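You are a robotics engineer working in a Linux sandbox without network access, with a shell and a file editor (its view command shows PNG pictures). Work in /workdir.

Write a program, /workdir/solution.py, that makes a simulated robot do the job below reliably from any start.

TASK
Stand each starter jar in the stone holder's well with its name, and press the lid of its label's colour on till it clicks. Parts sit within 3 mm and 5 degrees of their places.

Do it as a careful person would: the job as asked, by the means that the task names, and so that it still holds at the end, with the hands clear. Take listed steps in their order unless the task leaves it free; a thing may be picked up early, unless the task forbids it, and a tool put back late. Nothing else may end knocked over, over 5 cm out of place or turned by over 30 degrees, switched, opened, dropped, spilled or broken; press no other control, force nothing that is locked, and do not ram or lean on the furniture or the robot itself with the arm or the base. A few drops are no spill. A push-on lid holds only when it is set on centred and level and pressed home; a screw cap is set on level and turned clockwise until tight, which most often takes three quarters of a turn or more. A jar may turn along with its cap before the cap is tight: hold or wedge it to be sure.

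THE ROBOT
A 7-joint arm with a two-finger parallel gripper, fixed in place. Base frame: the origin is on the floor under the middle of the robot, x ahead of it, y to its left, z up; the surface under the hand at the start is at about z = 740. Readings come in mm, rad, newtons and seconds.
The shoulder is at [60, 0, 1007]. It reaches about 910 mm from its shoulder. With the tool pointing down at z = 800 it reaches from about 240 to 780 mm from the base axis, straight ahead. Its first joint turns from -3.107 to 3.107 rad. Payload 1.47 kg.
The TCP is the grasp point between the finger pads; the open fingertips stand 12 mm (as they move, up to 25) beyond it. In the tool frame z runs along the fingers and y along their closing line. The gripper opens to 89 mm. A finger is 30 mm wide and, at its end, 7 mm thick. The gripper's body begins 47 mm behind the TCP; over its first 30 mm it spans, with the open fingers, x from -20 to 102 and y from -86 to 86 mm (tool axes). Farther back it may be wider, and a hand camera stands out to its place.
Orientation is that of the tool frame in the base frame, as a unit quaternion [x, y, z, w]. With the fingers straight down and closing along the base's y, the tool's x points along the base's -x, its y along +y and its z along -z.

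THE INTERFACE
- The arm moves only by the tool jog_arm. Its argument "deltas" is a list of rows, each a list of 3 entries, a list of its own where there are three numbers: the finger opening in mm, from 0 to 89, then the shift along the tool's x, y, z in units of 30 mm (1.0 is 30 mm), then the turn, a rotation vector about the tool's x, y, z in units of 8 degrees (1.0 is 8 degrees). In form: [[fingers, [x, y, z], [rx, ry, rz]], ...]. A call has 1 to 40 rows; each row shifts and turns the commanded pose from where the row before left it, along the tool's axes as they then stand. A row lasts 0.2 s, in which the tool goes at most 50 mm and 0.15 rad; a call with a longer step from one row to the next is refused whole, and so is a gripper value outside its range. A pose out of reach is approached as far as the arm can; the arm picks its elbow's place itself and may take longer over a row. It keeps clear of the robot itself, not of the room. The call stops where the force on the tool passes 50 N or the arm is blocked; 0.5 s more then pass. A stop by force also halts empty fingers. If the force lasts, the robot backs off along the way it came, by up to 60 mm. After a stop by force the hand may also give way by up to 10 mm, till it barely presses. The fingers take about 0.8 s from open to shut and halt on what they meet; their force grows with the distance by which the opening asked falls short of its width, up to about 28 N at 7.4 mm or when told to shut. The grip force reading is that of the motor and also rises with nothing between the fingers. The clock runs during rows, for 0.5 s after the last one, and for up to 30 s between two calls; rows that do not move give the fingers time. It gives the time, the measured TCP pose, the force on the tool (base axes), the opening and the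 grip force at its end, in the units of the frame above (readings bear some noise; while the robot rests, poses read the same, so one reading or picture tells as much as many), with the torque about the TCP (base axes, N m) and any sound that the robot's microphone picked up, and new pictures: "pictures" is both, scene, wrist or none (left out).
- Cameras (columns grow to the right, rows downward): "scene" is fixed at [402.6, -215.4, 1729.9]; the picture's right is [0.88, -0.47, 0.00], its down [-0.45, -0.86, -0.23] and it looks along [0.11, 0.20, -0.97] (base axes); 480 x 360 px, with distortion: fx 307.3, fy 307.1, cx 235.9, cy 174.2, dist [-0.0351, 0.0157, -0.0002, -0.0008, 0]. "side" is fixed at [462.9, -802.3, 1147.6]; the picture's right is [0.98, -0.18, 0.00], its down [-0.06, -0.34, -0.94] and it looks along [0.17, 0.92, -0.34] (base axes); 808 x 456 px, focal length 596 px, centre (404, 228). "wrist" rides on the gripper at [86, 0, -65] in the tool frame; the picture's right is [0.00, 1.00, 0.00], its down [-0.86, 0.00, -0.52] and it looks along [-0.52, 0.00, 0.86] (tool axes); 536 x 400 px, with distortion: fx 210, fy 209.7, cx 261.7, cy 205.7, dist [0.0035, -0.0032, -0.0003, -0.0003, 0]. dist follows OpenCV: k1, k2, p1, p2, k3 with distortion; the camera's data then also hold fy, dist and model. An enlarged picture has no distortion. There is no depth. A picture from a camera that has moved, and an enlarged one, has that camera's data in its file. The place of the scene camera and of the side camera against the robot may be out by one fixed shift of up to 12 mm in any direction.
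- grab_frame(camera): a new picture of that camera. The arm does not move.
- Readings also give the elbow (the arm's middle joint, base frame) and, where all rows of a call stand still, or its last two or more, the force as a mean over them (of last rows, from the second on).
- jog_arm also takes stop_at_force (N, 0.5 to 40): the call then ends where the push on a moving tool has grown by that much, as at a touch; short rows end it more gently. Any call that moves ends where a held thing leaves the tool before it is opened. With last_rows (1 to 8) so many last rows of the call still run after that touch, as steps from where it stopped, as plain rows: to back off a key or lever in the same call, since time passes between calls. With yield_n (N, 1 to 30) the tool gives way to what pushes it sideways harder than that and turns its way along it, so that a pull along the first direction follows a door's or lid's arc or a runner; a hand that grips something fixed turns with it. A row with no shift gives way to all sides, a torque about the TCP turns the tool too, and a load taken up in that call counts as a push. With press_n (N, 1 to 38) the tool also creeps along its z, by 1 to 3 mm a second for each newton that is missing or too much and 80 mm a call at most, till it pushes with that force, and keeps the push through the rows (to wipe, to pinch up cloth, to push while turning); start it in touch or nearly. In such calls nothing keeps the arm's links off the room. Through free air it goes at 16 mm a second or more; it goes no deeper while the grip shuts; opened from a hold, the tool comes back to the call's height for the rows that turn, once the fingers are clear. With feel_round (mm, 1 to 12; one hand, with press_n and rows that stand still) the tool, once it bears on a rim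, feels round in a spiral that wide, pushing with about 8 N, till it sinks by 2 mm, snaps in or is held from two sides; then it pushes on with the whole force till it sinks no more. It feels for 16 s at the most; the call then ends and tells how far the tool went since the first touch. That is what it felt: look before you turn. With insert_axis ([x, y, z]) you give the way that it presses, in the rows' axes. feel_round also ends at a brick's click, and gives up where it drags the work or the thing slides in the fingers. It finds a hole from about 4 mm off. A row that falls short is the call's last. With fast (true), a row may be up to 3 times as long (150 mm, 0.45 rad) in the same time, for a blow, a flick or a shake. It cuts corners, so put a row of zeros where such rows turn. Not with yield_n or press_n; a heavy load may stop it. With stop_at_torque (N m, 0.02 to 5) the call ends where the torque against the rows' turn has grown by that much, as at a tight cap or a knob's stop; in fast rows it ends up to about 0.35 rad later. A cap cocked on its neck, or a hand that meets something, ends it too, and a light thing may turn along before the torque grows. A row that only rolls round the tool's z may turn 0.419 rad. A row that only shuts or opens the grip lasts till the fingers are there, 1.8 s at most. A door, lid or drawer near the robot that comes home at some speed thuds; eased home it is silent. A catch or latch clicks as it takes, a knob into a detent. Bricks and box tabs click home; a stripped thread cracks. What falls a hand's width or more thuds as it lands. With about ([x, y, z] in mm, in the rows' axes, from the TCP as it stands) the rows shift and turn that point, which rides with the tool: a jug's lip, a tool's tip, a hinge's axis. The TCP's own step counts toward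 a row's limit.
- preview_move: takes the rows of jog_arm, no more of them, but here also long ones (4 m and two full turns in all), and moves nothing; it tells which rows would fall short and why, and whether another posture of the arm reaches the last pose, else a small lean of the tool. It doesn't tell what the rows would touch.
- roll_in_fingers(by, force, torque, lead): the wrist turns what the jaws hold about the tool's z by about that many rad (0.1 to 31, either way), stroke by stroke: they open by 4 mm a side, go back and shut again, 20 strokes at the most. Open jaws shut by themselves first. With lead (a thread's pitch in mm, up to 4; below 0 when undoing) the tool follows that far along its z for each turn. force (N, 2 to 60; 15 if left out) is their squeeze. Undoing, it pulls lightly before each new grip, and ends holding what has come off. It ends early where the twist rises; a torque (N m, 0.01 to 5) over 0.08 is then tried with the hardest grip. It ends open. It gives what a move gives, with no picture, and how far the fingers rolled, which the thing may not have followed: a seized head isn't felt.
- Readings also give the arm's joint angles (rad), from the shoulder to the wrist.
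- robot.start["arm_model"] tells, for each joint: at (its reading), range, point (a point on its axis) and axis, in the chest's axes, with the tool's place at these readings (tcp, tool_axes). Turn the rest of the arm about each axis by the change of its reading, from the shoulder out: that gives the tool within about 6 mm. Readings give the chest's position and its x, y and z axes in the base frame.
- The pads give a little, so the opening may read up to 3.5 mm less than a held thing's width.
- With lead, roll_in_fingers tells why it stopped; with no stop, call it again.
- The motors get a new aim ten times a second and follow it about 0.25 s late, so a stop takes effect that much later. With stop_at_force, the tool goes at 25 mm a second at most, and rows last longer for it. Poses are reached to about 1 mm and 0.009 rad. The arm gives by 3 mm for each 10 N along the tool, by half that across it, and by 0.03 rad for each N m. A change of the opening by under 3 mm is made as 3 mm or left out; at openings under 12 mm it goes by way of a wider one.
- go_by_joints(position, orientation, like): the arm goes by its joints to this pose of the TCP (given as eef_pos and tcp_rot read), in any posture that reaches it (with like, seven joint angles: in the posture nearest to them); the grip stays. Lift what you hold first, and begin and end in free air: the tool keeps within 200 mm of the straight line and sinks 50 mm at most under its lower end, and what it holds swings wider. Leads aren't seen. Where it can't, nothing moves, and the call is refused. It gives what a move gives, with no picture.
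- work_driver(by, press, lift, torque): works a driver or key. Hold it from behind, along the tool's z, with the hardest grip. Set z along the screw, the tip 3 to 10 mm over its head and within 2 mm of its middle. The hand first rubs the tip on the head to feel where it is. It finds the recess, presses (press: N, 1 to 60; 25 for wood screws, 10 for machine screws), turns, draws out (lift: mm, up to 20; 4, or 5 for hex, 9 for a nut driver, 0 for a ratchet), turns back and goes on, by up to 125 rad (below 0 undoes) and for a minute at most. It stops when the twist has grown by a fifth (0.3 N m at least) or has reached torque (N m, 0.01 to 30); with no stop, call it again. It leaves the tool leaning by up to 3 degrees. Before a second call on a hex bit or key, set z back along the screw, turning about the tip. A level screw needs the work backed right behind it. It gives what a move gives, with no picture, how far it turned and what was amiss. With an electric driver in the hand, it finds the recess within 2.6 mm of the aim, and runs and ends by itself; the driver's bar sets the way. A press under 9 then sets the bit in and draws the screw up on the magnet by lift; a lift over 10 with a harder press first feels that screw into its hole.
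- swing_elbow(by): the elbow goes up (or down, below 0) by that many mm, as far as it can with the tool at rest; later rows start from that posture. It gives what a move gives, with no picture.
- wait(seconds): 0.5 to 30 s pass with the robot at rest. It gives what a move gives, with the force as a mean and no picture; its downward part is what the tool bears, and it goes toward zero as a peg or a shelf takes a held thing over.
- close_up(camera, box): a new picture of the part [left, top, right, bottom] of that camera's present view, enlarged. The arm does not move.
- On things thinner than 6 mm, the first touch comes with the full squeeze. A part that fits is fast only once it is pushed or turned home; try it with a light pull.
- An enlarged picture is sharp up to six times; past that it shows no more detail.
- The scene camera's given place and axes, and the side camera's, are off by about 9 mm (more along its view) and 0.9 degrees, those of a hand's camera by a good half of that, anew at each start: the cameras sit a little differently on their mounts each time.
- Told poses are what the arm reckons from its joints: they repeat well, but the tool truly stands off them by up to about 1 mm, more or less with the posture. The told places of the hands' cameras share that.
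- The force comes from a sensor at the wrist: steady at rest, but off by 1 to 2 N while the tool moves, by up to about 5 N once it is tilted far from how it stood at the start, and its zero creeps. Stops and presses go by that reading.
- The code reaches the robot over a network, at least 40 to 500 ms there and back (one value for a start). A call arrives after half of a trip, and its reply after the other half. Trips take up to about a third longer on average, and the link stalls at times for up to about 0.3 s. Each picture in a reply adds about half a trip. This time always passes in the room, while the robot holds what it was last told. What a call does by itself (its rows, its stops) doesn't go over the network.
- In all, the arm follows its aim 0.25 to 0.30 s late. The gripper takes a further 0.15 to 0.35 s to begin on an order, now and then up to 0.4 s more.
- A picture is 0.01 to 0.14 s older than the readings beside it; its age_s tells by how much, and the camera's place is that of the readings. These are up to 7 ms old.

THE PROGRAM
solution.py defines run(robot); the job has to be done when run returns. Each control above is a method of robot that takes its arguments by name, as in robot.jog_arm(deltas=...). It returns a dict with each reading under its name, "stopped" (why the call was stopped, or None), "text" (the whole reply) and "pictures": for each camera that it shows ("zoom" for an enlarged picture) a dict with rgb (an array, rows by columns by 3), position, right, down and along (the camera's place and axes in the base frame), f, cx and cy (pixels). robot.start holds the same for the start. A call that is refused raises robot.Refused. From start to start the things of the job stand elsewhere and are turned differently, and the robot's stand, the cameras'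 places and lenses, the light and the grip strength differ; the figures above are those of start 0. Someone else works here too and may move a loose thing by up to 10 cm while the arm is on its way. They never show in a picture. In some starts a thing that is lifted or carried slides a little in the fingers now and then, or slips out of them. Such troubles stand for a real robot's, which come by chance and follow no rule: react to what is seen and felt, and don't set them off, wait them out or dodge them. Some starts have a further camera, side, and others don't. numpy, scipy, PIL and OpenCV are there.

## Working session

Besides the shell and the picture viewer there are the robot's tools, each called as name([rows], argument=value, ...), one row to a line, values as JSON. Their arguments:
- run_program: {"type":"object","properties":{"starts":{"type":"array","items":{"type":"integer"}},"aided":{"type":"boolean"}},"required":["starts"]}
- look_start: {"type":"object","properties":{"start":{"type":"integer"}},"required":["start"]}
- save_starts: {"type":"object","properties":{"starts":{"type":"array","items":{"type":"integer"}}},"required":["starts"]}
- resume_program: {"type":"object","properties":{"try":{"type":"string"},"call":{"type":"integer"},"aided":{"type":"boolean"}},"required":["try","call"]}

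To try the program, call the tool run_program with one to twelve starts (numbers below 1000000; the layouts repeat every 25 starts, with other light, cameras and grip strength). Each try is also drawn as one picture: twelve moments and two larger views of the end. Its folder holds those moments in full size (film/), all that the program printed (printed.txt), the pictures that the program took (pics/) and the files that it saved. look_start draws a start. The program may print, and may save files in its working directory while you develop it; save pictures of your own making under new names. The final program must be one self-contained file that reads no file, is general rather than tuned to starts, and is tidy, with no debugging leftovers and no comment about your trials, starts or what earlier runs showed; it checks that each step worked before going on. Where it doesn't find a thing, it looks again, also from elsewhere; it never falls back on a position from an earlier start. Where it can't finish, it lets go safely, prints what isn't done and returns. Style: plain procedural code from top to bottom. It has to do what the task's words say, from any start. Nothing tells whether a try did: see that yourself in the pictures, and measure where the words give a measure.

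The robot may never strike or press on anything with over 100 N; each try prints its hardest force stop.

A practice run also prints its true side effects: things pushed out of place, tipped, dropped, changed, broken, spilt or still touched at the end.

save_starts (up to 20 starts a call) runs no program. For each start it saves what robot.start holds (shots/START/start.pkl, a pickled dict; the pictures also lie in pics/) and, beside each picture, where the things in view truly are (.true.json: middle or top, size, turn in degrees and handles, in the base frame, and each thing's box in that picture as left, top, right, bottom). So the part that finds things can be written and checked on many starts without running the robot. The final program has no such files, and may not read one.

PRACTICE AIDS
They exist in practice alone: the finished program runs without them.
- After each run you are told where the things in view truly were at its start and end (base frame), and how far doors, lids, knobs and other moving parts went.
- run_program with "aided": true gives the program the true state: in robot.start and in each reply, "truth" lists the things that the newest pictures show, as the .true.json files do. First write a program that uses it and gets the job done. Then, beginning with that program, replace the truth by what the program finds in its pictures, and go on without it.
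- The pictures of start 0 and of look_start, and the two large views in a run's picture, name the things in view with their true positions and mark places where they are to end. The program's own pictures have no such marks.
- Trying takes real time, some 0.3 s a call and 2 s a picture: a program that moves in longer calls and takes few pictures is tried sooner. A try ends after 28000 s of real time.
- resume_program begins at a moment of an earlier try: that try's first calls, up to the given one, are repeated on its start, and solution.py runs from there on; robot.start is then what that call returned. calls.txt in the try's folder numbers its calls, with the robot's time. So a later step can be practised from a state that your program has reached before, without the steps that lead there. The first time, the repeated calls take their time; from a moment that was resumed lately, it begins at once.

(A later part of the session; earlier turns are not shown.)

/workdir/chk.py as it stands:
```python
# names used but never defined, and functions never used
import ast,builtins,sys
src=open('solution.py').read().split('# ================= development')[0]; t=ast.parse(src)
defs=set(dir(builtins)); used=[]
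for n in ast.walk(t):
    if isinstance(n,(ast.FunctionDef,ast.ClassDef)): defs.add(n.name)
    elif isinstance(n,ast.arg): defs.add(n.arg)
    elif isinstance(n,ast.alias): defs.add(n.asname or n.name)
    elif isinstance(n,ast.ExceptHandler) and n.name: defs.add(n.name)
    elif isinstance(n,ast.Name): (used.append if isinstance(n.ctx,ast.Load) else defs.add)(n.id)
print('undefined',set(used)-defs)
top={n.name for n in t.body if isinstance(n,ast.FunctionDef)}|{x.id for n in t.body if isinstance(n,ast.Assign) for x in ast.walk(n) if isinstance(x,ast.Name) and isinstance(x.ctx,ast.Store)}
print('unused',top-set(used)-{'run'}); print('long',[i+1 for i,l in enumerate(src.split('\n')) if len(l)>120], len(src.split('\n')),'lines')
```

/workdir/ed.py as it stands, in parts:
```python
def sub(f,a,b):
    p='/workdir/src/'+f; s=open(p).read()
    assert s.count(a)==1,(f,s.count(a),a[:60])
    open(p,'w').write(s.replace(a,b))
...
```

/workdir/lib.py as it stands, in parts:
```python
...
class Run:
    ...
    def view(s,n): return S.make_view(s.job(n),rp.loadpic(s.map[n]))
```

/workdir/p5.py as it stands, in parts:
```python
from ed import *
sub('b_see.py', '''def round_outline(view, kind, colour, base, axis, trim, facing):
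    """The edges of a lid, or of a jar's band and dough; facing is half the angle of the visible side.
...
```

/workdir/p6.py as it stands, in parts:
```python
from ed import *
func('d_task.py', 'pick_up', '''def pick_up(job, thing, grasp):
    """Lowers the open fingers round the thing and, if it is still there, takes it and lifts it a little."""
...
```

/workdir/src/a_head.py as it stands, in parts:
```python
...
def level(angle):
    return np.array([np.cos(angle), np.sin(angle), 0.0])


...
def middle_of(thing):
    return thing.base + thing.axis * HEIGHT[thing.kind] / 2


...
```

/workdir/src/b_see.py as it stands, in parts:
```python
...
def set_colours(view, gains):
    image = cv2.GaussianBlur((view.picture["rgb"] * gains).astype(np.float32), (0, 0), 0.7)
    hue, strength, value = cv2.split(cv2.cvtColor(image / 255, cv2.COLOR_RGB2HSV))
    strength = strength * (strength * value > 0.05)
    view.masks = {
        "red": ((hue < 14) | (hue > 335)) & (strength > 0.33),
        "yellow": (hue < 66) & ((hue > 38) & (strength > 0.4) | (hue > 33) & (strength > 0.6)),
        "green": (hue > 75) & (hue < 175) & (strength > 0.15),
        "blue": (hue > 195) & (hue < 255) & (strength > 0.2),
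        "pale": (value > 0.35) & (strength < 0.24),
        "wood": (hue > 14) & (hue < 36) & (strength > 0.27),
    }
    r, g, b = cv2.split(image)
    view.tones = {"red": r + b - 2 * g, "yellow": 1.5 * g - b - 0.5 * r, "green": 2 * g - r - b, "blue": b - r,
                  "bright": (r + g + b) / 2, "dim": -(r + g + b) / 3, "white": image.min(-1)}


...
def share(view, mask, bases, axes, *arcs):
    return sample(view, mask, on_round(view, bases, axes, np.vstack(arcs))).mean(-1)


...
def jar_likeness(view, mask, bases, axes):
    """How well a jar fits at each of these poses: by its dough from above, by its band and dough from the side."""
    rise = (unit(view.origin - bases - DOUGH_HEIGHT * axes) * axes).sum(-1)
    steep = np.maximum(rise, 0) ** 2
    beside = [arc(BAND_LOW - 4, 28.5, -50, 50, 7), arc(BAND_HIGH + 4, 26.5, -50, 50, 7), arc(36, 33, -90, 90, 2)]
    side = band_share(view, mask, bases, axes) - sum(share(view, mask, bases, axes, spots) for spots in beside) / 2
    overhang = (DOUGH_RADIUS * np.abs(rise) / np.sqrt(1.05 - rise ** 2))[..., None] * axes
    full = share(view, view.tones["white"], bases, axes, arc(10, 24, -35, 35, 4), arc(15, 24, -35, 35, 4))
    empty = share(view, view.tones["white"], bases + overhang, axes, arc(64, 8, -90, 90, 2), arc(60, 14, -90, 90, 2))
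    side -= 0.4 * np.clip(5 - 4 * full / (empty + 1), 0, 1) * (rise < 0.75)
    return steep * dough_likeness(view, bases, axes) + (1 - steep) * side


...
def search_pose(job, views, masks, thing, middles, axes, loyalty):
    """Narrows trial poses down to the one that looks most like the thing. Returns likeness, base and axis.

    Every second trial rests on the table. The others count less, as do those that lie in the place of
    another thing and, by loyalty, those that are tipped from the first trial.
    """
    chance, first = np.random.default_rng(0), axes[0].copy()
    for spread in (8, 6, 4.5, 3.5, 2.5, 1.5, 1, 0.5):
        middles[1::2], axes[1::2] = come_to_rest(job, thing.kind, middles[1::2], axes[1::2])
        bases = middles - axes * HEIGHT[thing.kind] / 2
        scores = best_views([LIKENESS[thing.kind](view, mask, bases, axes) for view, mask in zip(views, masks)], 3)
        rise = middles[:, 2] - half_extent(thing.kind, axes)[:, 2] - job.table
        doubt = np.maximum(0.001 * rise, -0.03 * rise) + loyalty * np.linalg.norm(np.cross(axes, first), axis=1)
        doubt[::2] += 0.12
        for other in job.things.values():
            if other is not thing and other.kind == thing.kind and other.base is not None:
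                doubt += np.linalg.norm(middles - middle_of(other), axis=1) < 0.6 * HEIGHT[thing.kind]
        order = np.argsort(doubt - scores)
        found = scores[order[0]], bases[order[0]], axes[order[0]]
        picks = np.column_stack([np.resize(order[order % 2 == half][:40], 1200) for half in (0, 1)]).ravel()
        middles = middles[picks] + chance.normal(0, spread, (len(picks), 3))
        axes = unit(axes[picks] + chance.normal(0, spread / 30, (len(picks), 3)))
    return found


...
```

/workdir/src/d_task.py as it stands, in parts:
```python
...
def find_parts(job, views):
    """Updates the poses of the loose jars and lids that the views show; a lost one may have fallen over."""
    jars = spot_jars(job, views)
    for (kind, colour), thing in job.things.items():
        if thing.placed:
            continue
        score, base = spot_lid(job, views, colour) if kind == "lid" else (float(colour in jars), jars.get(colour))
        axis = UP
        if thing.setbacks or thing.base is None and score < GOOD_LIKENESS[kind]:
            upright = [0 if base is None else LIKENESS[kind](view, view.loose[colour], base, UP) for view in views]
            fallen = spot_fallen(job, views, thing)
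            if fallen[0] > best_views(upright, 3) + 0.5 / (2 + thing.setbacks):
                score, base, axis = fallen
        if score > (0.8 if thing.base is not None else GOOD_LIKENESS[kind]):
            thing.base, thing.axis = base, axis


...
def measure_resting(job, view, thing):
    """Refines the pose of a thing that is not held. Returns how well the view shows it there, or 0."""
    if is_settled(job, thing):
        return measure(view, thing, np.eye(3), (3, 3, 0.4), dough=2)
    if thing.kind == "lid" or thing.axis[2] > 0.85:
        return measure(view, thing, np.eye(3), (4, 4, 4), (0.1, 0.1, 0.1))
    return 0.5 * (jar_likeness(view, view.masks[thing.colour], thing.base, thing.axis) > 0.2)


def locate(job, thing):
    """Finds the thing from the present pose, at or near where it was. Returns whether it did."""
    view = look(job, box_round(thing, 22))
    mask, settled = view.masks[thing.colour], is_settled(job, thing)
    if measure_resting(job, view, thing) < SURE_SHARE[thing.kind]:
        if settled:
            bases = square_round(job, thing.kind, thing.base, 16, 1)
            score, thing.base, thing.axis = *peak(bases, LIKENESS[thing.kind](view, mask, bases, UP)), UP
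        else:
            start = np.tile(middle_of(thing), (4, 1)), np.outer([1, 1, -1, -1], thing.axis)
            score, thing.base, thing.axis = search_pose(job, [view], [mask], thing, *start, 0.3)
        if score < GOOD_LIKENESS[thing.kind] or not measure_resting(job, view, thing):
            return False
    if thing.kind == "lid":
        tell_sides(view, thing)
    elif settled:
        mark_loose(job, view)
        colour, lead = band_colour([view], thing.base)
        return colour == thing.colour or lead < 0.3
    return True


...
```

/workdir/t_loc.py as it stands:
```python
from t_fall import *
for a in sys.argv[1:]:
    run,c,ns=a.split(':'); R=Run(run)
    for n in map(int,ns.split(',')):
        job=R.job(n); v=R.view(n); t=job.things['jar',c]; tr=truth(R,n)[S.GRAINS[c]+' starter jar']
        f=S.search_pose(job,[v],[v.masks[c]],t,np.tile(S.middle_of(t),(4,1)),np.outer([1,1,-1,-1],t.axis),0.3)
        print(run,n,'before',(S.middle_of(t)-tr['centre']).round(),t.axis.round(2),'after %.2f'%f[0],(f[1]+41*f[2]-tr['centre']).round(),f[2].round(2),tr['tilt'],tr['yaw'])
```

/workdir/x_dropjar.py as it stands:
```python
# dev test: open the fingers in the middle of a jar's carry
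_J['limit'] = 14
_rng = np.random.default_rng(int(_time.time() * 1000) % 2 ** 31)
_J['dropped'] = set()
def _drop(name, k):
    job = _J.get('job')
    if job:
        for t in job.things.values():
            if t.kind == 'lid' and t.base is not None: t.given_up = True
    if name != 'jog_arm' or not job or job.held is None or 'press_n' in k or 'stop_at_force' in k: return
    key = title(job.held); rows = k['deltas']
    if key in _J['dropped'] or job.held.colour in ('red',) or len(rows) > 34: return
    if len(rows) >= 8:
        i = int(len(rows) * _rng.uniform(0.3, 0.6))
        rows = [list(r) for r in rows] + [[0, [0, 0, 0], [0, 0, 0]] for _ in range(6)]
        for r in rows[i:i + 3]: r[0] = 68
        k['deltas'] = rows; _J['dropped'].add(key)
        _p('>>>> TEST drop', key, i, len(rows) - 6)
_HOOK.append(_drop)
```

run_program(starts=[6,0,7,17], aided=true)

```text
start 6: the program ran to its end; ended at 685 s after 328 calls; force stops 0; side effects: none; picture: runs/018_start6/film.png
truly, at the start (base frame, mm): jar holder middle [680.0, -50.0, 756.0], turned -90.0 degrees; rye starter jar middle [510.0, -253.0, 781.0], turned -128.0 degrees; wheat starter jar middle [559.0, -152.0, 781.0], turned -177.0 degrees; spelt starter jar middle [617.0, 171.0, 781.0], turned 20.0 degrees; barley starter jar middle [861.0, 154.0, 781.0], turned -57.0 degrees; red lid middle [528.0, 17.0, 748.0], turned 178.0 degrees; yellow lid middle [554.0, 252.0, 748.0], turned 178.0 degrees; green lid middle [659.0, -283.0, 748.0], turned 122.0 degrees; blue lid middle [405.0, 79.0, 748.0], turned 136.0 degrees
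truly, at the end (base frame, mm): jar holder middle [680.0, -50.0, 756.0], turned -90.0 degrees; rye starter jar middle [692.0, 73.0, 793.0], turned -92.0 degrees; wheat starter jar middle [479.0, -243.0, 767.0], turned -73.0 degrees; spelt starter jar middle [693.0, -91.0, 793.0], turned 20.0 degrees; barley starter jar middle [691.0, -173.0, 793.0], turned 165.0 degrees; red lid middle [528.0, 17.0, 748.0], turned 178.0 degrees; yellow lid middle [554.0, 252.0, 748.0], turned 178.0 degrees; green lid middle [659.0, -283.0, 748.0], turned 122.0 degrees; blue lid middle [405.0, 79.0, 748.0], turned 136.0 degrees
Looking again: the wheat jar slipped out of the fingers.
Looking again: the fingers did not get round the wheat jar.
Looking again: the fingers did not get round the wheat jar.
Looking again: the fingers did not get round the wheat jar.
Looking again: the fingers did not get round the wheat jar.
Looking again: the fingers did not get round the wheat jar.
Looking again: the fingers did not get round the wheat jar.
Looking again: the fingers did not get round the wheat jar.
Looking again: the fingers did not get round the wheat jar.
Looking again: the fingers did not get round the wheat jar.
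Looking again: the spelt jar slipped out of the fingers.
Looking again: the barley jar slipped out of the fingers.
Not in place: red lid, yellow lid, green lid, blue lid, wheat jar.

start 0: the program ran to its end; ended at 596 s after 325 calls; force stops 0; side effects: none; picture: runs/018_start0/film.png
truly, at the start (base frame, mm): jar holder middle [701.0, 61.0, 756.0], turned -84.0 degrees; rye starter jar middle [411.0, -241.0, 781.0], turned -78.0 degrees; wheat starter jar middle [622.0, -337.0, 781.0], turned 107.0 degrees; spelt starter jar middle [672.0, 353.0, 781.0], turned -53.0 degrees; barley starter jar middle [566.0, 106.0, 781.0], turned -128.0 degrees; red lid middle [393.0, 164.0, 748.0], turned 79.0 degrees; yellow lid middle [515.0, 329.0, 748.0], turned 114.0 degrees; green lid middle [563.0, -32.0, 748.0], turned 12.0 degrees; blue lid middle [596.0, -192.0, 748.0], turned -12.0 degrees
truly, at the end (base frame, mm): jar holder middle [701.0, 61.0, 756.0], turned -84.0 degrees; rye starter jar middle [699.0, 184.0, 793.0], turned -28.0 degrees; wheat starter jar middle [708.0, 103.0, 793.0], turned -148.0 degrees; spelt starter jar middle [799.0, 555.0, 767.0], turned 78.0 degrees; barley starter jar middle [727.0, -60.0, 793.0], turned -125.0 degrees; red lid middle [393.0, 164.0, 748.0], turned 79.0 degrees; yellow lid middle [515.0, 329.0, 748.0], turned 114.0 degrees; green lid middle [563.0, -32.0, 748.0], turned 12.0 degrees; blue lid middle [596.0, -192.0, 748.0], turned -12.0 degrees
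Looking again: the wheat jar slipped out of the fingers.
Looking again: the spelt jar slipped out of the fingers.
Looking again: there is no room to take the spelt jar.
Looking again: there is no room to take the spelt jar.
Looking again: there is no room to take the spelt jar.
Looking again: the spelt jar is not where it was.
Looking again: there is no room to take the spelt jar.
Looking again: there is no room to take the spelt jar.
Looking again: there is no room to take the spelt jar.
Looking again: there is no room to take the spelt jar.
Looking again: there is no room to take the spelt jar.
Looking again: there is no room to take the spelt jar.
Looking again: there is no room to take the spelt jar.
Looking again: the barley jar slipped out of the fingers.
Not in place: red lid, yellow lid, green lid, blue lid, spelt jar.

start 7: the program crashed; ended at 666 s after 329 calls; force stops 0; side effects: none; picture: runs/018_start7/film.png
truly, at the start (base frame, mm): jar holder middle [646.0, -13.0, 756.0], turned 83.0 degrees; rye starter jar middle [581.0, -313.0, 781.0], turned 13.0 degrees; wheat starter jar middle [589.0, -420.0, 781.0], turned -116.0 degrees; spelt starter jar middle [409.0, 54.0, 781.0], turned 26.0 degrees; barley starter jar middle [791.0, 217.0, 781.0], turned 50.0 degrees; red lid middle [640.0, 376.0, 748.0], turned -112.0 degrees; yellow lid middle [562.0, 217.0, 748.0], turned 115.0 degrees; green lid middle [795.0, -343.0, 748.0], turned 172.0 degrees; blue lid middle [506.0, 14.0, 748.0], turned 84.0 degrees
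truly, at the end (base frame, mm): jar holder middle [646.0, -13.0, 756.0], turned 83.0 degrees; rye starter jar middle [619.0, -134.0, 793.0], turned 30.0 degrees; wheat starter jar middle [629.0, -53.0, 793.0], turned -37.0 degrees; spelt starter jar middle [420.0, -10.0, 767.0], turned -27.0 degrees; barley starter jar middle [707.0, 150.0, 813.0], turned 89.0 degrees; red lid middle [640.0, 376.0, 748.0], turned -112.0 degrees; yellow lid middle [562.0, 217.0, 748.0], turned 115.0 degrees; green lid middle [795.0, -343.0, 748.0], turned 172.0 degrees; blue lid middle [506.0, 14.0, 748.0], turned 84.0 degrees; leaflet middle [886.0, -65.0, 873.0], turned -88.0 degrees
 get round the spelt jar.
Looking again: the fingers did not get round the spelt jar.
Looking again: the fingers did not get round the spelt jar.
Looking again: the fingers did not get round the spelt jar.
Looking again: the fingers did not get round the spelt jar.
Looking again: the fingers did not get round the spelt jar.
Looking again: the fingers did not get round the spelt jar.
Looking again: the fingers did not get round the spelt jar.
Looking again: the fingers did not get round the spelt jar.
Looking again: the fingers did not get round the spelt jar.
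Looking again: the barley jar slipped out of the fingers.
Traceback (most recent call last):
  File "solution.py", line 1388, in finish
    advance(job, thing)
    ~~~~~~~^^^^^^^^^^^^
  File "solution.py", line 1369, in advance
    seat_jar(job, thing)
    ~~~~~~~~^^^^^^^^^^^^
  File "solution.py", line 1330, in seat_jar
    lower_into(job, well_top(job, jar.colour), WELL_DEPTH)
    ~~~~~~~~~~^^^^^^^^^^^^^^^^^^^^^^^^^^^^^^^^^^^^^^^^^^^^
  File "solution.py", line 1286, in lower_into
    carry_over(job, rim)
    ~~~~~~~~~~^^^^^^^^^^
  File "solution.py", line 1262, in carry_over
    travel(job, pose_for_held(job, rim + 18 * UP, heading))
    ~~~~~~^^^^^^^^^^^^^^^^^^^^^^^^^^^^^^^^^^^^^^^^^^^^^^^^^
  File "solution.py", line 846, in travel
    move(job, *find_route(job, goal))
    ~~~~^^^^^^^^^^^^^^^^^^^^^^^^^^^^^
  File "solution.py", line 840, in move
    stopped = jog(job, rows_through(job, poses))
  File "solution.py", line 823, in jog
    raise Setback(f"the {title(thing)} slipped out of the fingers")
<run_path>.Setback: the barley jar slipped out of the fingers

During handling of the above exception, another exception occurred:

Traceback (most recent call last):
  File "solution.py", line 1528, in run
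    try: _run(_J['r'])
         ~~~~^^^^^^^^^
  File "solution.py", line 1433, in run
    finish(job, thing)
    ~~~~~~^^^^^^^^^^^^
  File "solution.py", line 1390, in finish
    print(f"Looking again: {trouble}.")
    ~~~~~^^^^^^^^^^^^^^^^^^^^^^^^^^^^^^
  File "solution.py", line 1523, in print
    if _J['again'] > _J.get('limit', 5): _print(*a); raise RuntimeError('dev guard')
                                                     ^^^^^^^^^^^^^^^^^^^^^^^^^^^^^^^
RuntimeError: dev guard

start 17: the program ran to its end; ended at 668 s after 359 calls; force stops 0; side effects: none; picture: runs/018_start17/film.png
truly, at the start (base frame, mm): jar holder middle [680.0, 0.0, 756.0], turned -90.0 degrees; rye starter jar middle [454.0, -194.0, 781.0], turned -94.0 degrees; wheat starter jar middle [761.0, -281.0, 781.0], turned 85.0 degrees; spelt starter jar middle [493.0, 25.0, 781.0], turned 90.0 degrees; barley starter jar middle [515.0, 302.0, 781.0], turned 177.0 degrees; red lid middle [623.0, 252.0, 748.0], turned -122.0 degrees; yellow lid middle [594.0, 421.0, 748.0], turned -32.0 degrees; green lid middle [783.0, -68.0, 748.0], turned -98.0 degrees; blue lid middle [562.0, -187.0, 748.0], turned -78.0 degrees
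truly, at the end (base frame, mm): jar holder middle [680.0, 0.0, 756.0], turned -90.0 degrees; rye starter jar middle [693.0, 122.0, 793.0], turned -56.0 degrees; wheat starter jar middle [691.0, 40.0, 793.0], turned 158.0 degrees; spelt starter jar middle [270.0, -161.0, 767.0], turned 23.0 degrees; barley starter jar middle [693.0, -123.0, 793.0], turned -14.0 degrees; red lid middle [623.0, 252.0, 748.0], turned -122.0 degrees; yellow lid middle [594.0, 421.0, 748.0], turned -32.0 degrees; green lid middle [783.0, -68.0, 748.0], turned -98.0 degrees; blue lid middle [562.0, -187.0, 748.0], turned -78.0 degrees
Looking again: the spelt jar slipped out of the fingers.
Looking again: the spelt jar is not where it was.
Looking again: the fingers did not get round the spelt jar.
Looking again: the fingers did not get round the spelt jar.
Looking again: the fingers did not get round the spelt jar.
Looking again: the fingers did not get round the spelt jar.
Looking again: the fingers did not get round the spelt jar.
Looking again: the fingers did not get round the spelt jar.
Looking again: the fingers did not get round the spelt jar.
Looking again: the fingers did not get round the spelt jar.
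Looking again: the fingers did not get round the spelt jar.
Looking again: the fingers did not get round the spelt jar.
Looking again: the barley jar slipped out of the fingers.
Not in place: red lid, yellow lid, green lid, blue lid, spelt jar.
```

```bash
cd /workdir && for s in 6 7 17; do echo == $s; n=$(grep -n "did not get round" runs/018_start$s/dev.txt | head -1| cut -d: -f1); sed -n "1,${n}p" runs/018_start$s/dev.txt | grep -v "spot_lid\|find_route\|spot_leaf\|w88.9\|w89.0\|spot_jars\|w88.8" | cut -c1-170 | tail -21; done
```

```text
== 6
   choose_grasp wheat jar rank2 [450.3 -77.  765.8  15.    0. ] 78.0 
   choose_grasp wheat jar rank2 [ 508.4 -227.6  765.8   -1.     0. ] 78.0 
   choose_grasp wheat jar rank2 [ 476.9 -212.3  765.8   -1.     0. ] 78.0 
   choose_grasp wheat jar rank2 [ 425.8 -156.5  765.8    3.     0. ] 78.0 
   choose_grasp wheat jar rank2 [ 445.5 -196.9  765.8   -1.     0. ] 78.0 
   choose_grasp wheat jar rank2 [ 402.5 -119.7  765.8    7.     0. ] 78.0 
   choose_grasp wheat jar rank2 [ 414.  -181.6  765.8   -1.     0. ] 78.0 
   choose_grasp wheat jar rank1 [ 462.2 -249.   767.6 -160.   -30. ] 78.0 
   free_spot (array([ 480. , -242.5,  738.6]), np.float64(0.34906585039886595)) 
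#75 t148.3 jog12 p[463.4, -248.7, 814.4] F[0.0, -0.1, -1.8] w54.3 q[-0.3  0.3 -0.2  2.2  0.1  0.7 -1. ] 
#76 t152.0 jog18 stop3 p[463.8, -248.6, 766.9] F[0.0, -0.1, -1.8] w53.9 q[-0.4  0.4 -0.2  2.2  0.1  0.6 -1. ] stopped in row 15: TOUCH
#77 t153.7 jog2 p[463.9, -248.6, 767.0] F[-0.02, -0.09, -0.29] w78.1 q[-0.4  0.4 -0.2  2.2  0.1  0.6 -1. ] 
#78 t155.2 jog4 p[463.7, -249.2, 827.1] F[0.0, -0.2, -0.1] w78.1 q[-0.3  0.2 -0.2  2.2  0.1  0.7 -1. ] 
   choose_grasp wheat jar rank1 [ 462.7 -249.   767.6 -160.   -30. ] 78.0 
#79 t162.9 jog32 p[463.6, -248.9, 847.2] F[0.3, 0.1, -0.8] w78.1 q[-0.2  0.1 -0.4  2.4  1.   0.6  1.3] 
   locate True 
#81 t164.2 jog1 p[463.5, -248.9, 847.1] F[0.3, 0.1, -1.0] w78.1 q[-0.2  0.1 -0.4  2.4  1.   0.6  1.3] 
#82 t169.0 jog20 stop5 p[463.5, -249.2, 768.3] F[0.3, 0.2, -0.7] w78.1 q[-0.3  0.3 -0.3  2.3  1.3  0.6  1. ] 
#84 t170.4 jog2 p[463.2, -249.0, 768.1] F[0.33, 0.17, -0.76] w78.1 q[-0.3  0.3 -0.3  2.3  1.3  0.6  1. ] 
#85 t171.9 jog4 p[462.7, -249.0, 828.4] F[0.4, -0.1, -0.9] w78.1 q[-0.3  0.2 -0.4  2.4  1.1  0.6  1.2] 
>>>> Looking again: the fingers did not get round the wheat jar.
== 7
   measure_holder [-0.1  0.2  0.1 -0. ] 2.7+2.8 
#27 t52.5 jog1 p[617.5, -133.4, 833.8] F[0.0, 0.2, -2.0] w53.6 q[-0.2  0.5  0.   1.8  0.   0.9 -0. ] 
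   #28 meas rye jar True [ 52 100  89] base[ 618.6 -134.3  774.4] hand[ 1.1  0.1 59.5] ax[-0.4 -0.1 57.3] d50.73 err[ 0.3 -0.4 -1.6] tt0
   line_up [-0.1  0.3 -0. ] 
#29 t55.4 jog9 stop4 p[617.3, -133.0, 809.4] F[-0.3, 0.4, -1.9] w53.6 q[-0.2  0.5 -0.   1.8 -0.   0.8  0. ] stopped in row 9: TOUCH
#30 t57.0 jog2 p[617.5, -133.1, 809.6] F[-0.25, 0.2, -0.62] w64.0 q[-0.2  0.5 -0.   1.8 -0.   0.8  0. ] 
#31 t58.6 jog4 p[616.9, -132.9, 869.2] F[-0.1, 0.1, -0.2] w64.0 q[-0.2  0.4  0.   1.7  0.   1.  -0. ] 
   #32 meas rye jar True [91 64 94] base[ 618.5 -134.1  749.7] hand[  1.3   0.7 119.4] ax[ 0.   0.  57.3] d50.30 err[-0.5 -0.1 -2.3] tt0
   locate True 
   choose_grasp wheat jar rank0 [ 588.9 -422.7  797.7  -38.6    0. ] 78.0 
#33 t62.1 jog9 p[589.7, -422.8, 878.0] F[0.2, 0.0, 0.0] w78.0 q[-0.6  0.8 -0.2  1.1  0.1  1.2 -0.1] 
   #34 meas wheat jar True [ 98 100  94] base[ 589.3 -420.5  737.8] hand[ -2.7  -2.3 140.7] ax[ 0.  -0.  57.3] d54.68 err[ 0.3 -0.5 -2.2] tt0
   locate True 
#35 t63.5 jog1 p[589.0, -420.7, 878.6] F[0.0, -0.3, -0.3] w78.0 q[-0.6  0.8 -0.2  1.1  0.1  1.2 -0.1] 
   !! #36 TRUTH wheat starter jar [589.0, -420.0, 781.0] -> [644.0, -383.0, 781.0] tilt 0
#36 t66.9 jog21 stop5 p[589.0, -421.6, 838.1] F[-0.5, 0.0, 0.8] w78.0 q[-0.6  0.9 -0.2  1.2  0.1  1.1 -0.1] stopped in row 13: TOUCH
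#37 t67.8 jog1 p[589.2, -420.9, 838.6] F[-0.1, 0.0, 0.2] w78.0 q[-0.6  0.9 -0.2  1.1  0.1  1.1 -0.1] 
   #38 meas wheat jar False [0 0 0] base[ 589.3 -420.5  737.8] hand[ -0.6  -1.1 100.6] ax[ 0.  -0.  57.3] d54.68 err[-54.7 -37.5  -2.2] tt0
#39 t69.6 jog2 p[589.2, -421.1, 838.5] F[-0.05, 0.19, 0.3] w78.0 q[-0.6  0.9 -0.2  1.1  0.1  1.1 -0.1] 
#40 t71.1 jog4 p[588.6, -421.0, 898.7] F[0.1, 0.1, -0.5] w78.0 q[-0.6  0.8 -0.2  1.   0.1  1.3 -0.1] 
>>>> Looking again: the fingers did not get round the wheat jar.
== 17
   #105 meas spelt jar False [36  0  0] base[ 270.  -146.4  751.4] hand[ -1.  -27.7 134. ] ax[23.2 -1.1 52.4] d58.29 err[14.5 12.8 21.9] tt90
   locate False 
>>>> Looking again: the spelt jar is not where it was.
   spot_fallen spelt jar 0.51 [ 270.  -188.3  754.5] [32.   5.4 47.2] err[ 20.9 -24.5  21.3] tt90 (2.3s)
   choose_grasp spelt jar rank0 [ 303.5 -182.7  804.     9.6  -15. ] 78.0 
#118 t202.5 jog9 p[303.2, -183.2, 884.0] F[-0.2, 0.2, 0.6] w78.0 q[-0.2 -0.3 -0.3  2.6 -0.3  1.1 -0.5] 
   locate True 
   choose_grasp spelt jar rank0 [ 301.5 -153.1  815.5    6.1  -15. ] 78.0 
#120 t204.5 jog1 p[301.0, -152.7, 895.4] F[-0.2, 0.0, 0.3] w78.0 q[-0.2 -0.4 -0.3  2.6 -0.3  1.2 -0.4] 
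   locate True 
   choose_grasp spelt jar rank0 [ 296.9 -146.8  802.7   -0.   -20. ] 78.0 
#122 t207.0 jog4 p[297.6, -147.1, 883.0] F[-0.3, 0.0, 0.6] w78.0 q[-0.2 -0.3 -0.3  2.5 -0.2  1.2 -0.3] 
   locate True 
   choose_grasp spelt jar rank0 [ 299.4 -145.7  810.7   -1.   -20. ] 78.0 
#124 t209.0 jog1 p[299.3, -145.6, 890.9] F[-0.2, 0.1, 0.4] w78.0 q[-0.2 -0.3 -0.3  2.5 -0.2  1.2 -0.3] 
   locate True 
#126 t210.8 jog1 p[299.3, -145.5, 890.8] F[-0.2, -0.1, 0.3] w78.0 q[-0.2 -0.3 -0.3  2.5 -0.2  1.2 -0.3] 
#127 t216.0 jog21 stop5 p[299.0, -145.3, 809.9] F[-0.2, -0.1, 0.5] w78.0 q[-0.2 -0.1 -0.3  2.6 -0.2  0.9 -0.3] 
#129 t217.7 jog2 p[299.2, -145.3, 810.2] F[-0.19, -0.01, 0.52] w78.0 q[-0.2 -0.1 -0.3  2.6 -0.2  0.9 -0.3] 
#130 t219.4 jog4 p[298.1, -145.0, 869.9] F[-0.3, -0.1, 0.2] w78.0 q[-0.2 -0.3 -0.3  2.6 -0.2  1.2 -0.3] 
>>>> Looking again: the fingers did not get round the spelt jar.
```

```bash
cd /workdir && cat > /tmp/e.py <<'E'
from ed import *
sub('b_see.py','"white": image.min(-1)}','"white": image.min(-1), "cream": 3 * g - 2 * b}')
sub('b_see.py','full = share(view, view.tones["white"]','full = share(view, view.tones["cream"]')
sub('b_see.py','empty = share(view, view.tones["white"]','empty = share(view, view.tones["cream"]')
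sub('d_task.py','''    return 0.5 * (jar_likeness(view, view.masks[thing.colour], thing.base, thing.axis) > 0.2)
''','''    return 0.5
''')
sub('d_task.py','''    """Refines the pose of a thing that is not held. Returns how well the view shows it there, or 0."""''','''    """Refines the pose of a thing that is not held. Returns how well the view shows it there, or 0.

    A jar that lies on its side shows too few edges for that; it keeps its pose and counts as unsure.
    """''')
E
PYTHONPATH=. python3 /tmp/e.py; python3 t_fall.py 017_start0 017_start7 016_start0 016_start10 018_start0 018_start6 018_start7 018_start17 2>&1 | sed 's/array//g' | grep jar | cut -c5-; python3 t_loc.py 017_start6:yellow:56 017_start0:yellow:60 017_start7:green:71 018_start17:green:119,121,123
```

```text
start0 50 wheat jar [579.0, -213.0, 767.0] 90 | up 0.7 [-22.  -2.  13.] | fallen 1.00 (([ 2., -2., -1.]), 90, ([-1. , -0.2,  0. ])) 2.5s
start0 134 wheat jar [553.0, -315.0, 767.0] 90 | up 0.62 [-21.   1.  13.] | fallen 1.00 (([ 1., -2., -1.]), 90, ([-0.9, -0.4,  0. ])) 2.3s
start0 270 barley jar [616.0, -27.0, 787.0] 20 | up 0.76 [ 1. -1. -7.] | fallen 0.83 (([ 1.,  2., -7.]), 0, ([-0., -0.,  1.])) 2.5s
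start7 61 spelt jar [285.0, 291.0, 767.0] 90 | up None None | fallen 0.62 (([  4., -12.,  21.]), 35, ([ 0.5, -0.3,  0.8])) 2.4s
start7 312 barley jar [747.0, 182.0, 781.0] 0 | up 0.55 [-1. -1. -2.] | fallen 0.56 (([-0., -2., -2.]), 0, ([ 0., -0.,  1.])) 2.5s
start0 136 barley jar [740.0, -70.0, 799.0] 48 | up 0.28 [ 0. -1. 13.] | fallen 0.90 (([-1., -1., -4.]), 52, ([ 0.7, -0.4,  0.6])) 2.4s
start10 161 spelt jar [680.0, -74.0, 813.0] 0 | up 0.62 [ 2.  2. -2.] | fallen 0.75 (([ 3., -1.,  0.]), 28, ([-0.4,  0.1,  0.9])) 2.3s
start0 46 wheat jar [652.0, -184.0, 781.0] 0 | up 0.83 [-0.  1. -1.] | fallen 0.86 (([-3.,  1., -1.]), 0, ([-0., -0.,  1.])) 2.4s
start0 83 spelt jar [799.0, 555.0, 767.0] 90 | up None None | fallen 0.29 (([-11.,   4.,  -1.]), 90, ([-1. ,  0.2,  0. ])) 2.3s
start0 299 barley jar [583.0, 88.0, 781.0] 0 | up 0.87 [-1. -0. -1.] | fallen 0.88 (([-1.,  0., -1.]), 0, ([0., 0., 1.])) 2.4s
start6 48 wheat jar [526.0, -88.0, 767.0] 90 | up 0.51 [-22.  -8.  13.] | fallen 1.00 (([ 2.,  1., -1.]), 90, ([-1. , -0.1,  0. ])) 2.5s
start6 263 spelt jar [594.0, 25.0, 781.0] 0 | up 0.85 [ 0. -2. -1.] | fallen 0.88 (([-0.,  2., -1.]), 0, ([0., 0., 1.])) 2.6s
start6 302 barley jar [825.0, 154.0, 781.0] 0 | up 0.44 [-4. -1. -1.] | fallen 0.52 (([ 0.,  1., -1.]), 0, ([-0., -0.,  1.])) 2.5s
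start7 58 wheat jar [644.0, -383.0, 781.0] 0 | up 0.46 [ 1. -3. -2.] | fallen 0.65 (([-1.,  3.,  6.]), 22, ([-0.2,  0.3,  0.9])) 2.4s
start7 100 spelt jar [420.0, -10.0, 767.0] 90 | up 0.48 [15. 18. 12.] | fallen 0.80 (([-1.,  1., -2.]), 90, ([-0.4, -0.9,  0. ])) 2.4s
start17 93 spelt jar [272.0, -160.0, 767.0] 90 | up None None | fallen 0.51 (([ 21., -25.,  21.]), 31, ([0.5, 0.1, 0.9])) 2.4s
start17 333 barley jar [575.0, 64.0, 781.0] 0 | up 0.84 [-1. -2. -1.] | fallen 0.86 (([-1., -1., -1.]), 0, ([-0., -0.,  1.])) 2.3s
017_start6 56 before [1. 2. 4.] [-0.99  0.1  -0.08] after 1.00 [ 1.  1. -1.] [-0.99  0.1  -0.  ] 90 -95.0
017_start0 60 before [ 0. -0.  5.] [-0.98 -0.16 -0.1 ] after 1.00 [ 0. -0. -1.] [-0.99 -0.16  0.  ] 90 97.0
017_start7 71 before [ -4. -19.  11.] [-0.4  -0.84  0.36] after 0.86 [ 0. -2. -2.] [ 0.52  0.86 -0.  ] 90 -35.0
018_start17 119 before [ 21. -24.  21.] [0.56 0.09 0.82] after 0.69 [18.  6. 33.] [0.6  0.06 0.79] 90 24.0
018_start17 121 before [18.  6. 33.] [0.6  0.06 0.79] after 0.78 [13. 13. 21.] [ 0.64 -0.    0.77] 90 24.0
018_start17 123 before [13. 13. 21.] [ 0.64 -0.    0.77] after 0.70 [15. 15. 30.] [ 0.67 -0.01  0.75] 90 24.0
```

```bash
cd /workdir && cat > /tmp/e.py <<'E'
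from ed import *
sub('b_see.py','steep = np.maximum(rise, 0) ** 2','steep = np.clip((rise - 0.65) / 0.33, 0, 1)')
sub('d_task.py','0.5 / (2 + thing.setbacks)','0.6 / (1 + thing.setbacks)')
E
PYTHONPATH=. python3 /tmp/e.py; python3 t_fall.py 017_start0 017_start7 016_start0 016_start10 018_start0 018_start6 018_start7 018_start17 2>&1 | sed 's/array//g' | grep jar | cut -c5-; python3 t_loc.py 017_start6:yellow:56 017_start0:yellow:60 017_start7:green:71 018_start17:green:119,121,123; python3 rp.py 018_17:99,101,119
```

```text
start0 50 wheat jar [579.0, -213.0, 767.0] 90 | up 0.7 [-22.  -2.  13.] | fallen 1.00 (([ 1., -0., -1.]), 90, ([-1. , -0.1, -0. ])) 2.4s
start0 134 wheat jar [553.0, -315.0, 767.0] 90 | up 0.58 [-21.   1.  13.] | fallen 1.00 (([-0.,  0., -1.]), 90, ([-1. , -0.3,  0. ])) 2.4s
start0 270 barley jar [616.0, -27.0, 787.0] 20 | up 0.68 [ 1. -1. -7.] | fallen 0.79 (([ 2.,  3., -7.]), 0, ([-0.,  0.,  1.])) 2.4s
start7 61 spelt jar [285.0, 291.0, 767.0] 90 | up None None | fallen 0.64 (([20., 15., 19.]), 38, ([ 0.4, -0.5,  0.8])) 2.4s
start7 312 barley jar [747.0, 182.0, 781.0] 0 | up 0.5 [-1. -1. -2.] | fallen 0.64 (([-2., -2.,  5.]), 24, ([-0.4,  0. ,  0.9])) 2.3s
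start0 136 barley jar [740.0, -70.0, 799.0] 48 | up 0.26 [ 0. -1. 13.] | fallen 0.93 (([-0., -1., -3.]), 49, ([ 0.6, -0.4,  0.7])) 2.3s
start10 161 spelt jar [680.0, -74.0, 813.0] 0 | up 0.57 [ 2.  2. -2.] | fallen 0.74 (([ 3.,  3., -2.]), 19, ([-0.3, -0.1,  0.9])) 2.3s
start0 46 wheat jar [652.0, -184.0, 781.0] 0 | up 0.86 [-0.  1. -1.] | fallen 0.91 (([-2.,  1., -1.]), 0, ([-0., -0.,  1.])) 2.3s
start0 83 spelt jar [799.0, 555.0, 767.0] 90 | up None None | fallen 0.28 (([-13.,   2.,  -1.]), 90, ([-1. ,  0.2, -0. ])) 2.3s
start0 299 barley jar [583.0, 88.0, 781.0] 0 | up 0.85 [-1. -0. -1.] | fallen 0.85 (([-0.,  3., -1.]), 0, ([-0., -0.,  1.])) 2.3s
start6 48 wheat jar [526.0, -88.0, 767.0] 90 | up 0.51 [-22.  -8.  13.] | fallen 1.00 (([-0., -0., -1.]), 90, ([-1. ,  0.1,  0. ])) 2.2s
start6 263 spelt jar [594.0, 25.0, 781.0] 0 | up 0.79 [ 0. -2. -1.] | fallen 0.83 (([ 0.,  2., -1.]), 0, ([-0., -0.,  1.])) 2.2s
start6 302 barley jar [825.0, 154.0, 781.0] 0 | up 0.31 [-4. -1. -1.] | fallen 0.65 (([-5., -2.,  7.]), 31, ([-0.5,  0. ,  0.9])) 2.3s
start7 58 wheat jar [644.0, -383.0, 781.0] 0 | up 0.35 [ 1. -3. -2.] | fallen 0.65 (([1., 3., 5.]), 19, ([-0.2,  0.3,  0.9])) 2.3s
start7 100 spelt jar [420.0, -10.0, 767.0] 90 | up 0.43 [15. 18. 12.] | fallen 0.81 (([-0.,  0., -2.]), 90, ([-0.5, -0.9, -0. ])) 2.4s
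start17 93 spelt jar [272.0, -160.0, 767.0] 90 | up None None | fallen 0.53 (([ 22., -24.,  21.]), 30, ([0.5, 0.1, 0.9])) 2.3s
start17 333 barley jar [575.0, 64.0, 781.0] 0 | up 0.81 [-1. -2. -1.] | fallen 0.83 (([-1., -1., -1.]), 0, ([-0.,  0.,  1.])) 2.2s
017_start6 56 before [1. 2. 4.] [-0.99  0.1  -0.08] after 1.00 [-0.  2. -1.] [-0.99  0.1   0.  ] 90 -95.0
017_start0 60 before [ 0. -0.  5.] [-0.98 -0.16 -0.1 ] after 1.00 [-1.  1. -1.] [-0.99 -0.16  0.  ] 90 97.0
017_start7 71 before [ -4. -19.  11.] [-0.4  -0.84  0.36] after 0.88 [ 0. -2. -2.] [ 0.51  0.86 -0.  ] 90 -35.0
018_start17 119 before [ 21. -24.  21.] [0.56 0.09 0.82] after 0.69 [15.  7. 23.] [0.56 0.11 0.82] 90 24.0
018_start17 121 before [18.  6. 33.] [0.6  0.06 0.79] after 0.77 [13. 12. 22.] [0.65 0.1  0.75] 90 24.0
018_start17 123 before [13. 13. 21.] [ 0.64 -0.    0.77] after 0.71 [12. 13. 20.] [ 0.71 -0.02  0.7 ] 90 24.0
```

View /workdir/pics/a.png

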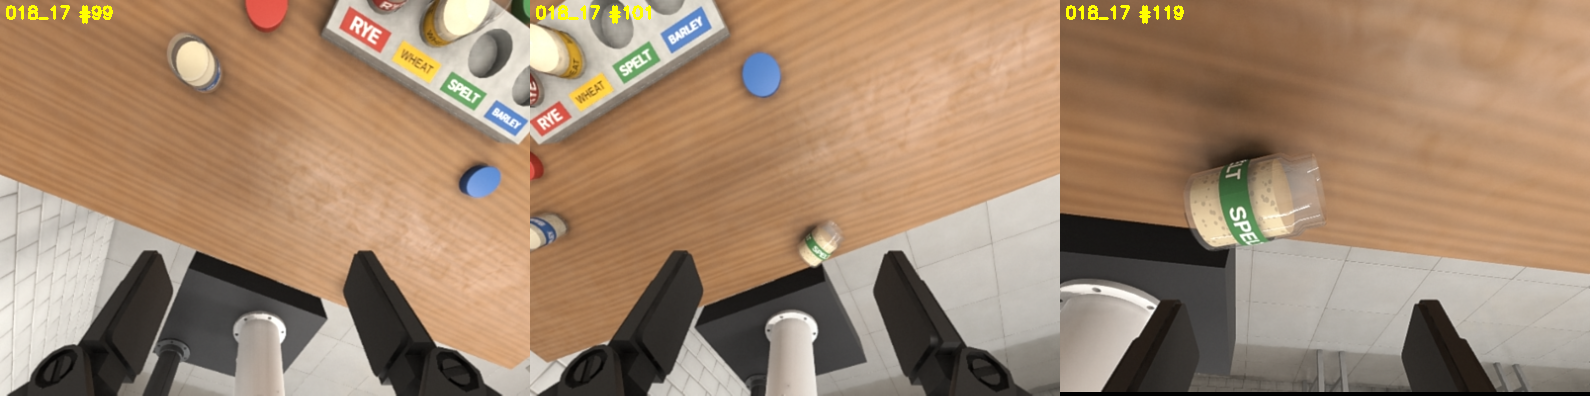

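```bash
cd /workdir && cat > /tmp/e.py <<'E'
from ed import *
sub('b_see.py','steep = np.clip((rise - 0.65) / 0.33, 0, 1)','steep = np.maximum(rise, 0) ** 2')
sub('b_see.py','doubt[::2] += 0.12','doubt[::2] += 0.18')
sub('d_task.py','start = np.tile(middle_of(thing), (4, 1)), np.outer([1, 1, -1, -1], thing.axis)','''axes = np.repeat([thing.axis, *(level(angle) for angle in np.radians(range(0, 360, 10)))], 2, axis=0)
            start = np.tile(middle_of(thing), (len(axes), 1)), axes''')
sub('d_task.py','thing, *start, 0.3)','thing, *start, 0.2)')
E
PYTHONPATH=. python3 /tmp/e.py; sed -i 's/np.tile(S.middle_of(t),(4,1)),np.outer(\[1,1,-1,-1\],t.axis),0.3/np.tile(S.middle_of(t),(74,1)),np.repeat([t.axis,*(S.level(a) for a in np.radians(range(0,360,10)))],2,axis=0),0.2/' t_loc.py;  python3 t_loc.py 017_start6:yellow:56 017_start0:yellow:60 017_start7:green:71 018_start17:green:119,121,123; sed -i "s/job.held.colour in ('red',)/job.held.colour in ('red', 'blue')/" x_dropjar.py; sh build.sh dev x_dropjar.py
```

```text
017_start6 56 before [1. 2. 4.] [-0.99  0.1  -0.08] after 1.00 [-1.  1. -1.] [-0.99  0.1   0.  ] 90 -95.0
017_start0 60 before [ 0. -0.  5.] [-0.98 -0.16 -0.1 ] after 1.00 [-0.  1. -1.] [-0.99 -0.16 -0.  ] 90 97.0
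017_start7 71 before [ -4. -19.  11.] [-0.4  -0.84  0.36] after 0.86 [ 0. -2. -2.] [0.52 0.86 0.  ] 90 -35.0
018_start17 119 before [ 21. -24.  21.] [0.56 0.09 0.82] after 0.92 [ 5. -1.  7.] [ 0.42 -0.9  -0.09] 90 24.0
018_start17 121 before [18.  6. 33.] [0.6  0.06 0.79] after 0.93 [ 1. -0. -1.] [ 0.38 -0.93  0.  ] 90 24.0
018_start17 123 before [13. 13. 21.] [ 0.64 -0.    0.77] after 0.93 [-0. -1. -1.] [ 0.4  -0.92 -0.  ] 90 24.0
```

run_program(starts=[6,7,31], aided=true)

```text
start 6: the program ran to its end; ended at 304 s after 157 calls; force stops 0; side effects: none; picture: runs/019_start6/film.png
truly, at the start (base frame, mm): jar holder middle [680.0, -50.0, 756.0], turned -90.0 degrees; rye starter jar middle [510.0, -253.0, 781.0], turned -128.0 degrees; wheat starter jar middle [559.0, -152.0, 781.0], turned -177.0 degrees; spelt starter jar middle [617.0, 171.0, 781.0], turned 20.0 degrees; barley starter jar middle [861.0, 154.0, 781.0], turned -57.0 degrees; red lid middle [528.0, 17.0, 748.0], turned 178.0 degrees; yellow lid middle [554.0, 252.0, 748.0], turned 178.0 degrees; green lid middle [659.0, -283.0, 748.0], turned 122.0 degrees; blue lid middle [405.0, 79.0, 748.0], turned 136.0 degrees
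truly, at the end (base frame, mm): jar holder middle [680.0, -50.0, 756.0], turned -90.0 degrees; rye starter jar middle [692.0, 73.0, 793.0], turned -92.0 degrees; wheat starter jar middle [692.0, -9.0, 793.0], turned -110.0 degrees; spelt starter jar middle [692.0, -91.0, 793.0], turned -71.0 degrees; barley starter jar middle [692.0, -172.0, 793.0], turned -123.0 degrees; red lid middle [528.0, 17.0, 748.0], turned 178.0 degrees; yellow lid middle [554.0, 252.0, 748.0], turned 178.0 degrees; green lid middle [659.0, -283.0, 748.0], turned 122.0 degrees; blue lid middle [405.0, 79.0, 748.0], turned 136.0 degrees
Looking again: the wheat jar slipped out of the fingers.
Looking again: the spelt jar slipped out of the fingers.
Not in place: red lid, yellow lid, green lid, blue lid.

start 7: the program ran to its end; ended at 201 s after 116 calls; force stops 0; side effects: none; picture: runs/019_start7/film.png
truly, at the start (base frame, mm): jar holder middle [646.0, -13.0, 756.0], turned 83.0 degrees; rye starter jar middle [581.0, -313.0, 781.0], turned 13.0 degrees; wheat starter jar middle [589.0, -420.0, 781.0], turned -116.0 degrees; spelt starter jar middle [409.0, 54.0, 781.0], turned 26.0 degrees; barley starter jar middle [791.0, 217.0, 781.0], turned 50.0 degrees; red lid middle [640.0, 376.0, 748.0], turned -112.0 degrees; yellow lid middle [562.0, 217.0, 748.0], turned 115.0 degrees; green lid middle [795.0, -343.0, 748.0], turned 172.0 degrees; blue lid middle [506.0, 14.0, 748.0], turned 84.0 degrees
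truly, at the end (base frame, mm): jar holder middle [646.0, -13.0, 756.0], turned 83.0 degrees; rye starter jar middle [619.0, -134.0, 793.0], turned 31.0 degrees; wheat starter jar middle [630.0, -53.0, 793.0], turned -32.0 degrees; spelt starter jar middle [639.0, 29.0, 793.0], turned 26.0 degrees; barley starter jar middle [648.0, 111.0, 793.0], turned 83.0 degrees; red lid middle [640.0, 376.0, 748.0], turned -112.0 degrees; yellow lid middle [562.0, 217.0, 748.0], turned 115.0 degrees; green lid middle [795.0, -343.0, 748.0], turned 172.0 degrees; blue lid middle [449.0, -21.0, 748.0], turned 92.0 degrees
Looking again: the spelt jar slipped out of the fingers.
Not in place: red lid, yellow lid, green lid, blue lid.

start 31: the program ran to its end; ended at 285 s after 158 calls; force stops 0; side effects: none; picture: runs/019_start31/film.png
truly, at the start (base frame, mm): jar holder middle [680.0, -50.0, 756.0], turned -90.0 degrees; rye starter jar middle [510.0, -253.0, 781.0], turned -128.0 degrees; wheat starter jar middle [559.0, -152.0, 781.0], turned -177.0 degrees; spelt starter jar middle [617.0, 171.0, 781.0], turned 20.0 degrees; barley starter jar middle [861.0, 154.0, 781.0], turned -57.0 degrees; red lid middle [528.0, 17.0, 748.0], turned 178.0 degrees; yellow lid middle [554.0, 252.0, 748.0], turned 178.0 degrees; green lid middle [659.0, -283.0, 748.0], turned 122.0 degrees; blue lid middle [405.0, 79.0, 748.0], turned 136.0 degrees
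truly, at the end (base frame, mm): jar holder middle [680.0, -50.0, 756.0], turned -90.0 degrees; rye starter jar middle [692.0, 73.0, 793.0], turned -92.0 degrees; wheat starter jar middle [693.0, -9.0, 793.0], turned -103.0 degrees; spelt starter jar middle [691.0, -90.0, 793.0], turned 178.0 degrees; barley starter jar middle [692.0, -172.0, 793.0], turned -121.0 degrees; red lid middle [528.0, 17.0, 748.0], turned 178.0 degrees; yellow lid middle [554.0, 252.0, 748.0], turned 178.0 degrees; green lid middle [659.0, -283.0, 748.0], turned 122.0 degrees; blue lid middle [405.0, 79.0, 748.0], turned 136.0 degrees
Looking again: the wheat jar slipped out of the fingers.
Looking again: the spelt jar slipped out of the fingers.
Not in place: red lid, yellow lid, green lid, blue lid.
```

```bash
cd /workdir && for s in 6 7 31; do echo == $s; grep "spot_fallen\|TRUTH\|>>>>\|leant\|free_spot" runs/019_start$s/dev.txt | cut -c1-150; done; python3 chk.py
```

```text
== 6
>>>> TEST drop wheat jar 7 20
>>>> Looking again: the wheat jar slipped out of the fingers.
   spot_fallen wheat jar 0.92 [ 587.7 -120.6  738.8] [-0.   0.  57.3] err[ 0.7  0.4 -1.2] tt0 (2.4s)
>>>> TEST drop spelt jar 3 9
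   .. #81 TRUTH spelt starter jar [708.0, -100.0, 798.0] -> [709.0, -98.0, 798.0] tilt 55
>>>> Looking again: the spelt jar slipped out of the fingers.
   spot_fallen spelt jar 0.86 [679.6 -84.2 772.3] [ 40.  -16.1  37.7] err[-0.8  2.3  1.3] tt55 (2.3s)
   !! #102 TRUTH spelt starter jar [709.0, -98.0, 798.0] -> [712.0, -96.0, 799.0] tilt 54
   free_spot (array([ 530.6, -117.3,  738.8]), np.float64(0.6283185307179586)) 
   .. #107 TRUTH spelt starter jar [529.0, -119.0, 786.0] -> [518.0, -127.0, 781.0] tilt 0
   free_spot (array([687.7, 204. , 738.8]), np.float64(0.3141592653589793)) 
>>>> Not in place: red lid, yellow lid, green lid, blue lid.
== 7
>>>> TEST drop spelt jar 10 17
   !! #63 TRUTH blue lid [506.0, 14.0, 748.0] -> [449.0, -21.0, 748.0] tilt 0
>>>> Looking again: the spelt jar slipped out of the fingers.
   spot_fallen spelt jar 0.86 [540.8  21.  739. ] [-0.   0.  57.3] err[-0.2 -0.  -1. ] tt0 (2.4s)
>>>> Not in place: red lid, yellow lid, green lid, blue lid.
== 31
>>>> TEST drop wheat jar 6 20
>>>> Looking again: the wheat jar slipped out of the fingers.
   spot_fallen wheat jar 0.92 [ 581.8 -129.5  739.9] [-0.   0.  57.3] err[ 0.8 -0.5 -0.1] tt0 (2.4s)
>>>> TEST drop spelt jar 6 16
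>>>> Looking again: the spelt jar slipped out of the fingers.
   spot_fallen spelt jar 0.82 [679.9 -78.9 774.6] [ 36.2 -30.3  32.5] err[-0.3  2.4 -0.1] tt53 (2.2s)
   !! #102 TRUTH spelt starter jar [706.0, -103.0, 798.0] -> [708.0, -102.0, 799.0] tilt 53
   free_spot (array([ 530.6, -117.3,  739.9]), np.float64(-1.117010721276371)) 
   .. #107 TRUTH spelt starter jar [530.0, -116.0, 785.0] -> [525.0, -103.0, 781.0] tilt 0
   free_spot (array([687.7, 204. , 739.9]), np.float64(0.3141592653589793)) 
>>>> Not in place: red lid, yellow lid, green lid, blue lid.
undefined set()
unused set()
long [431, 441, 505] 1454 lines
```

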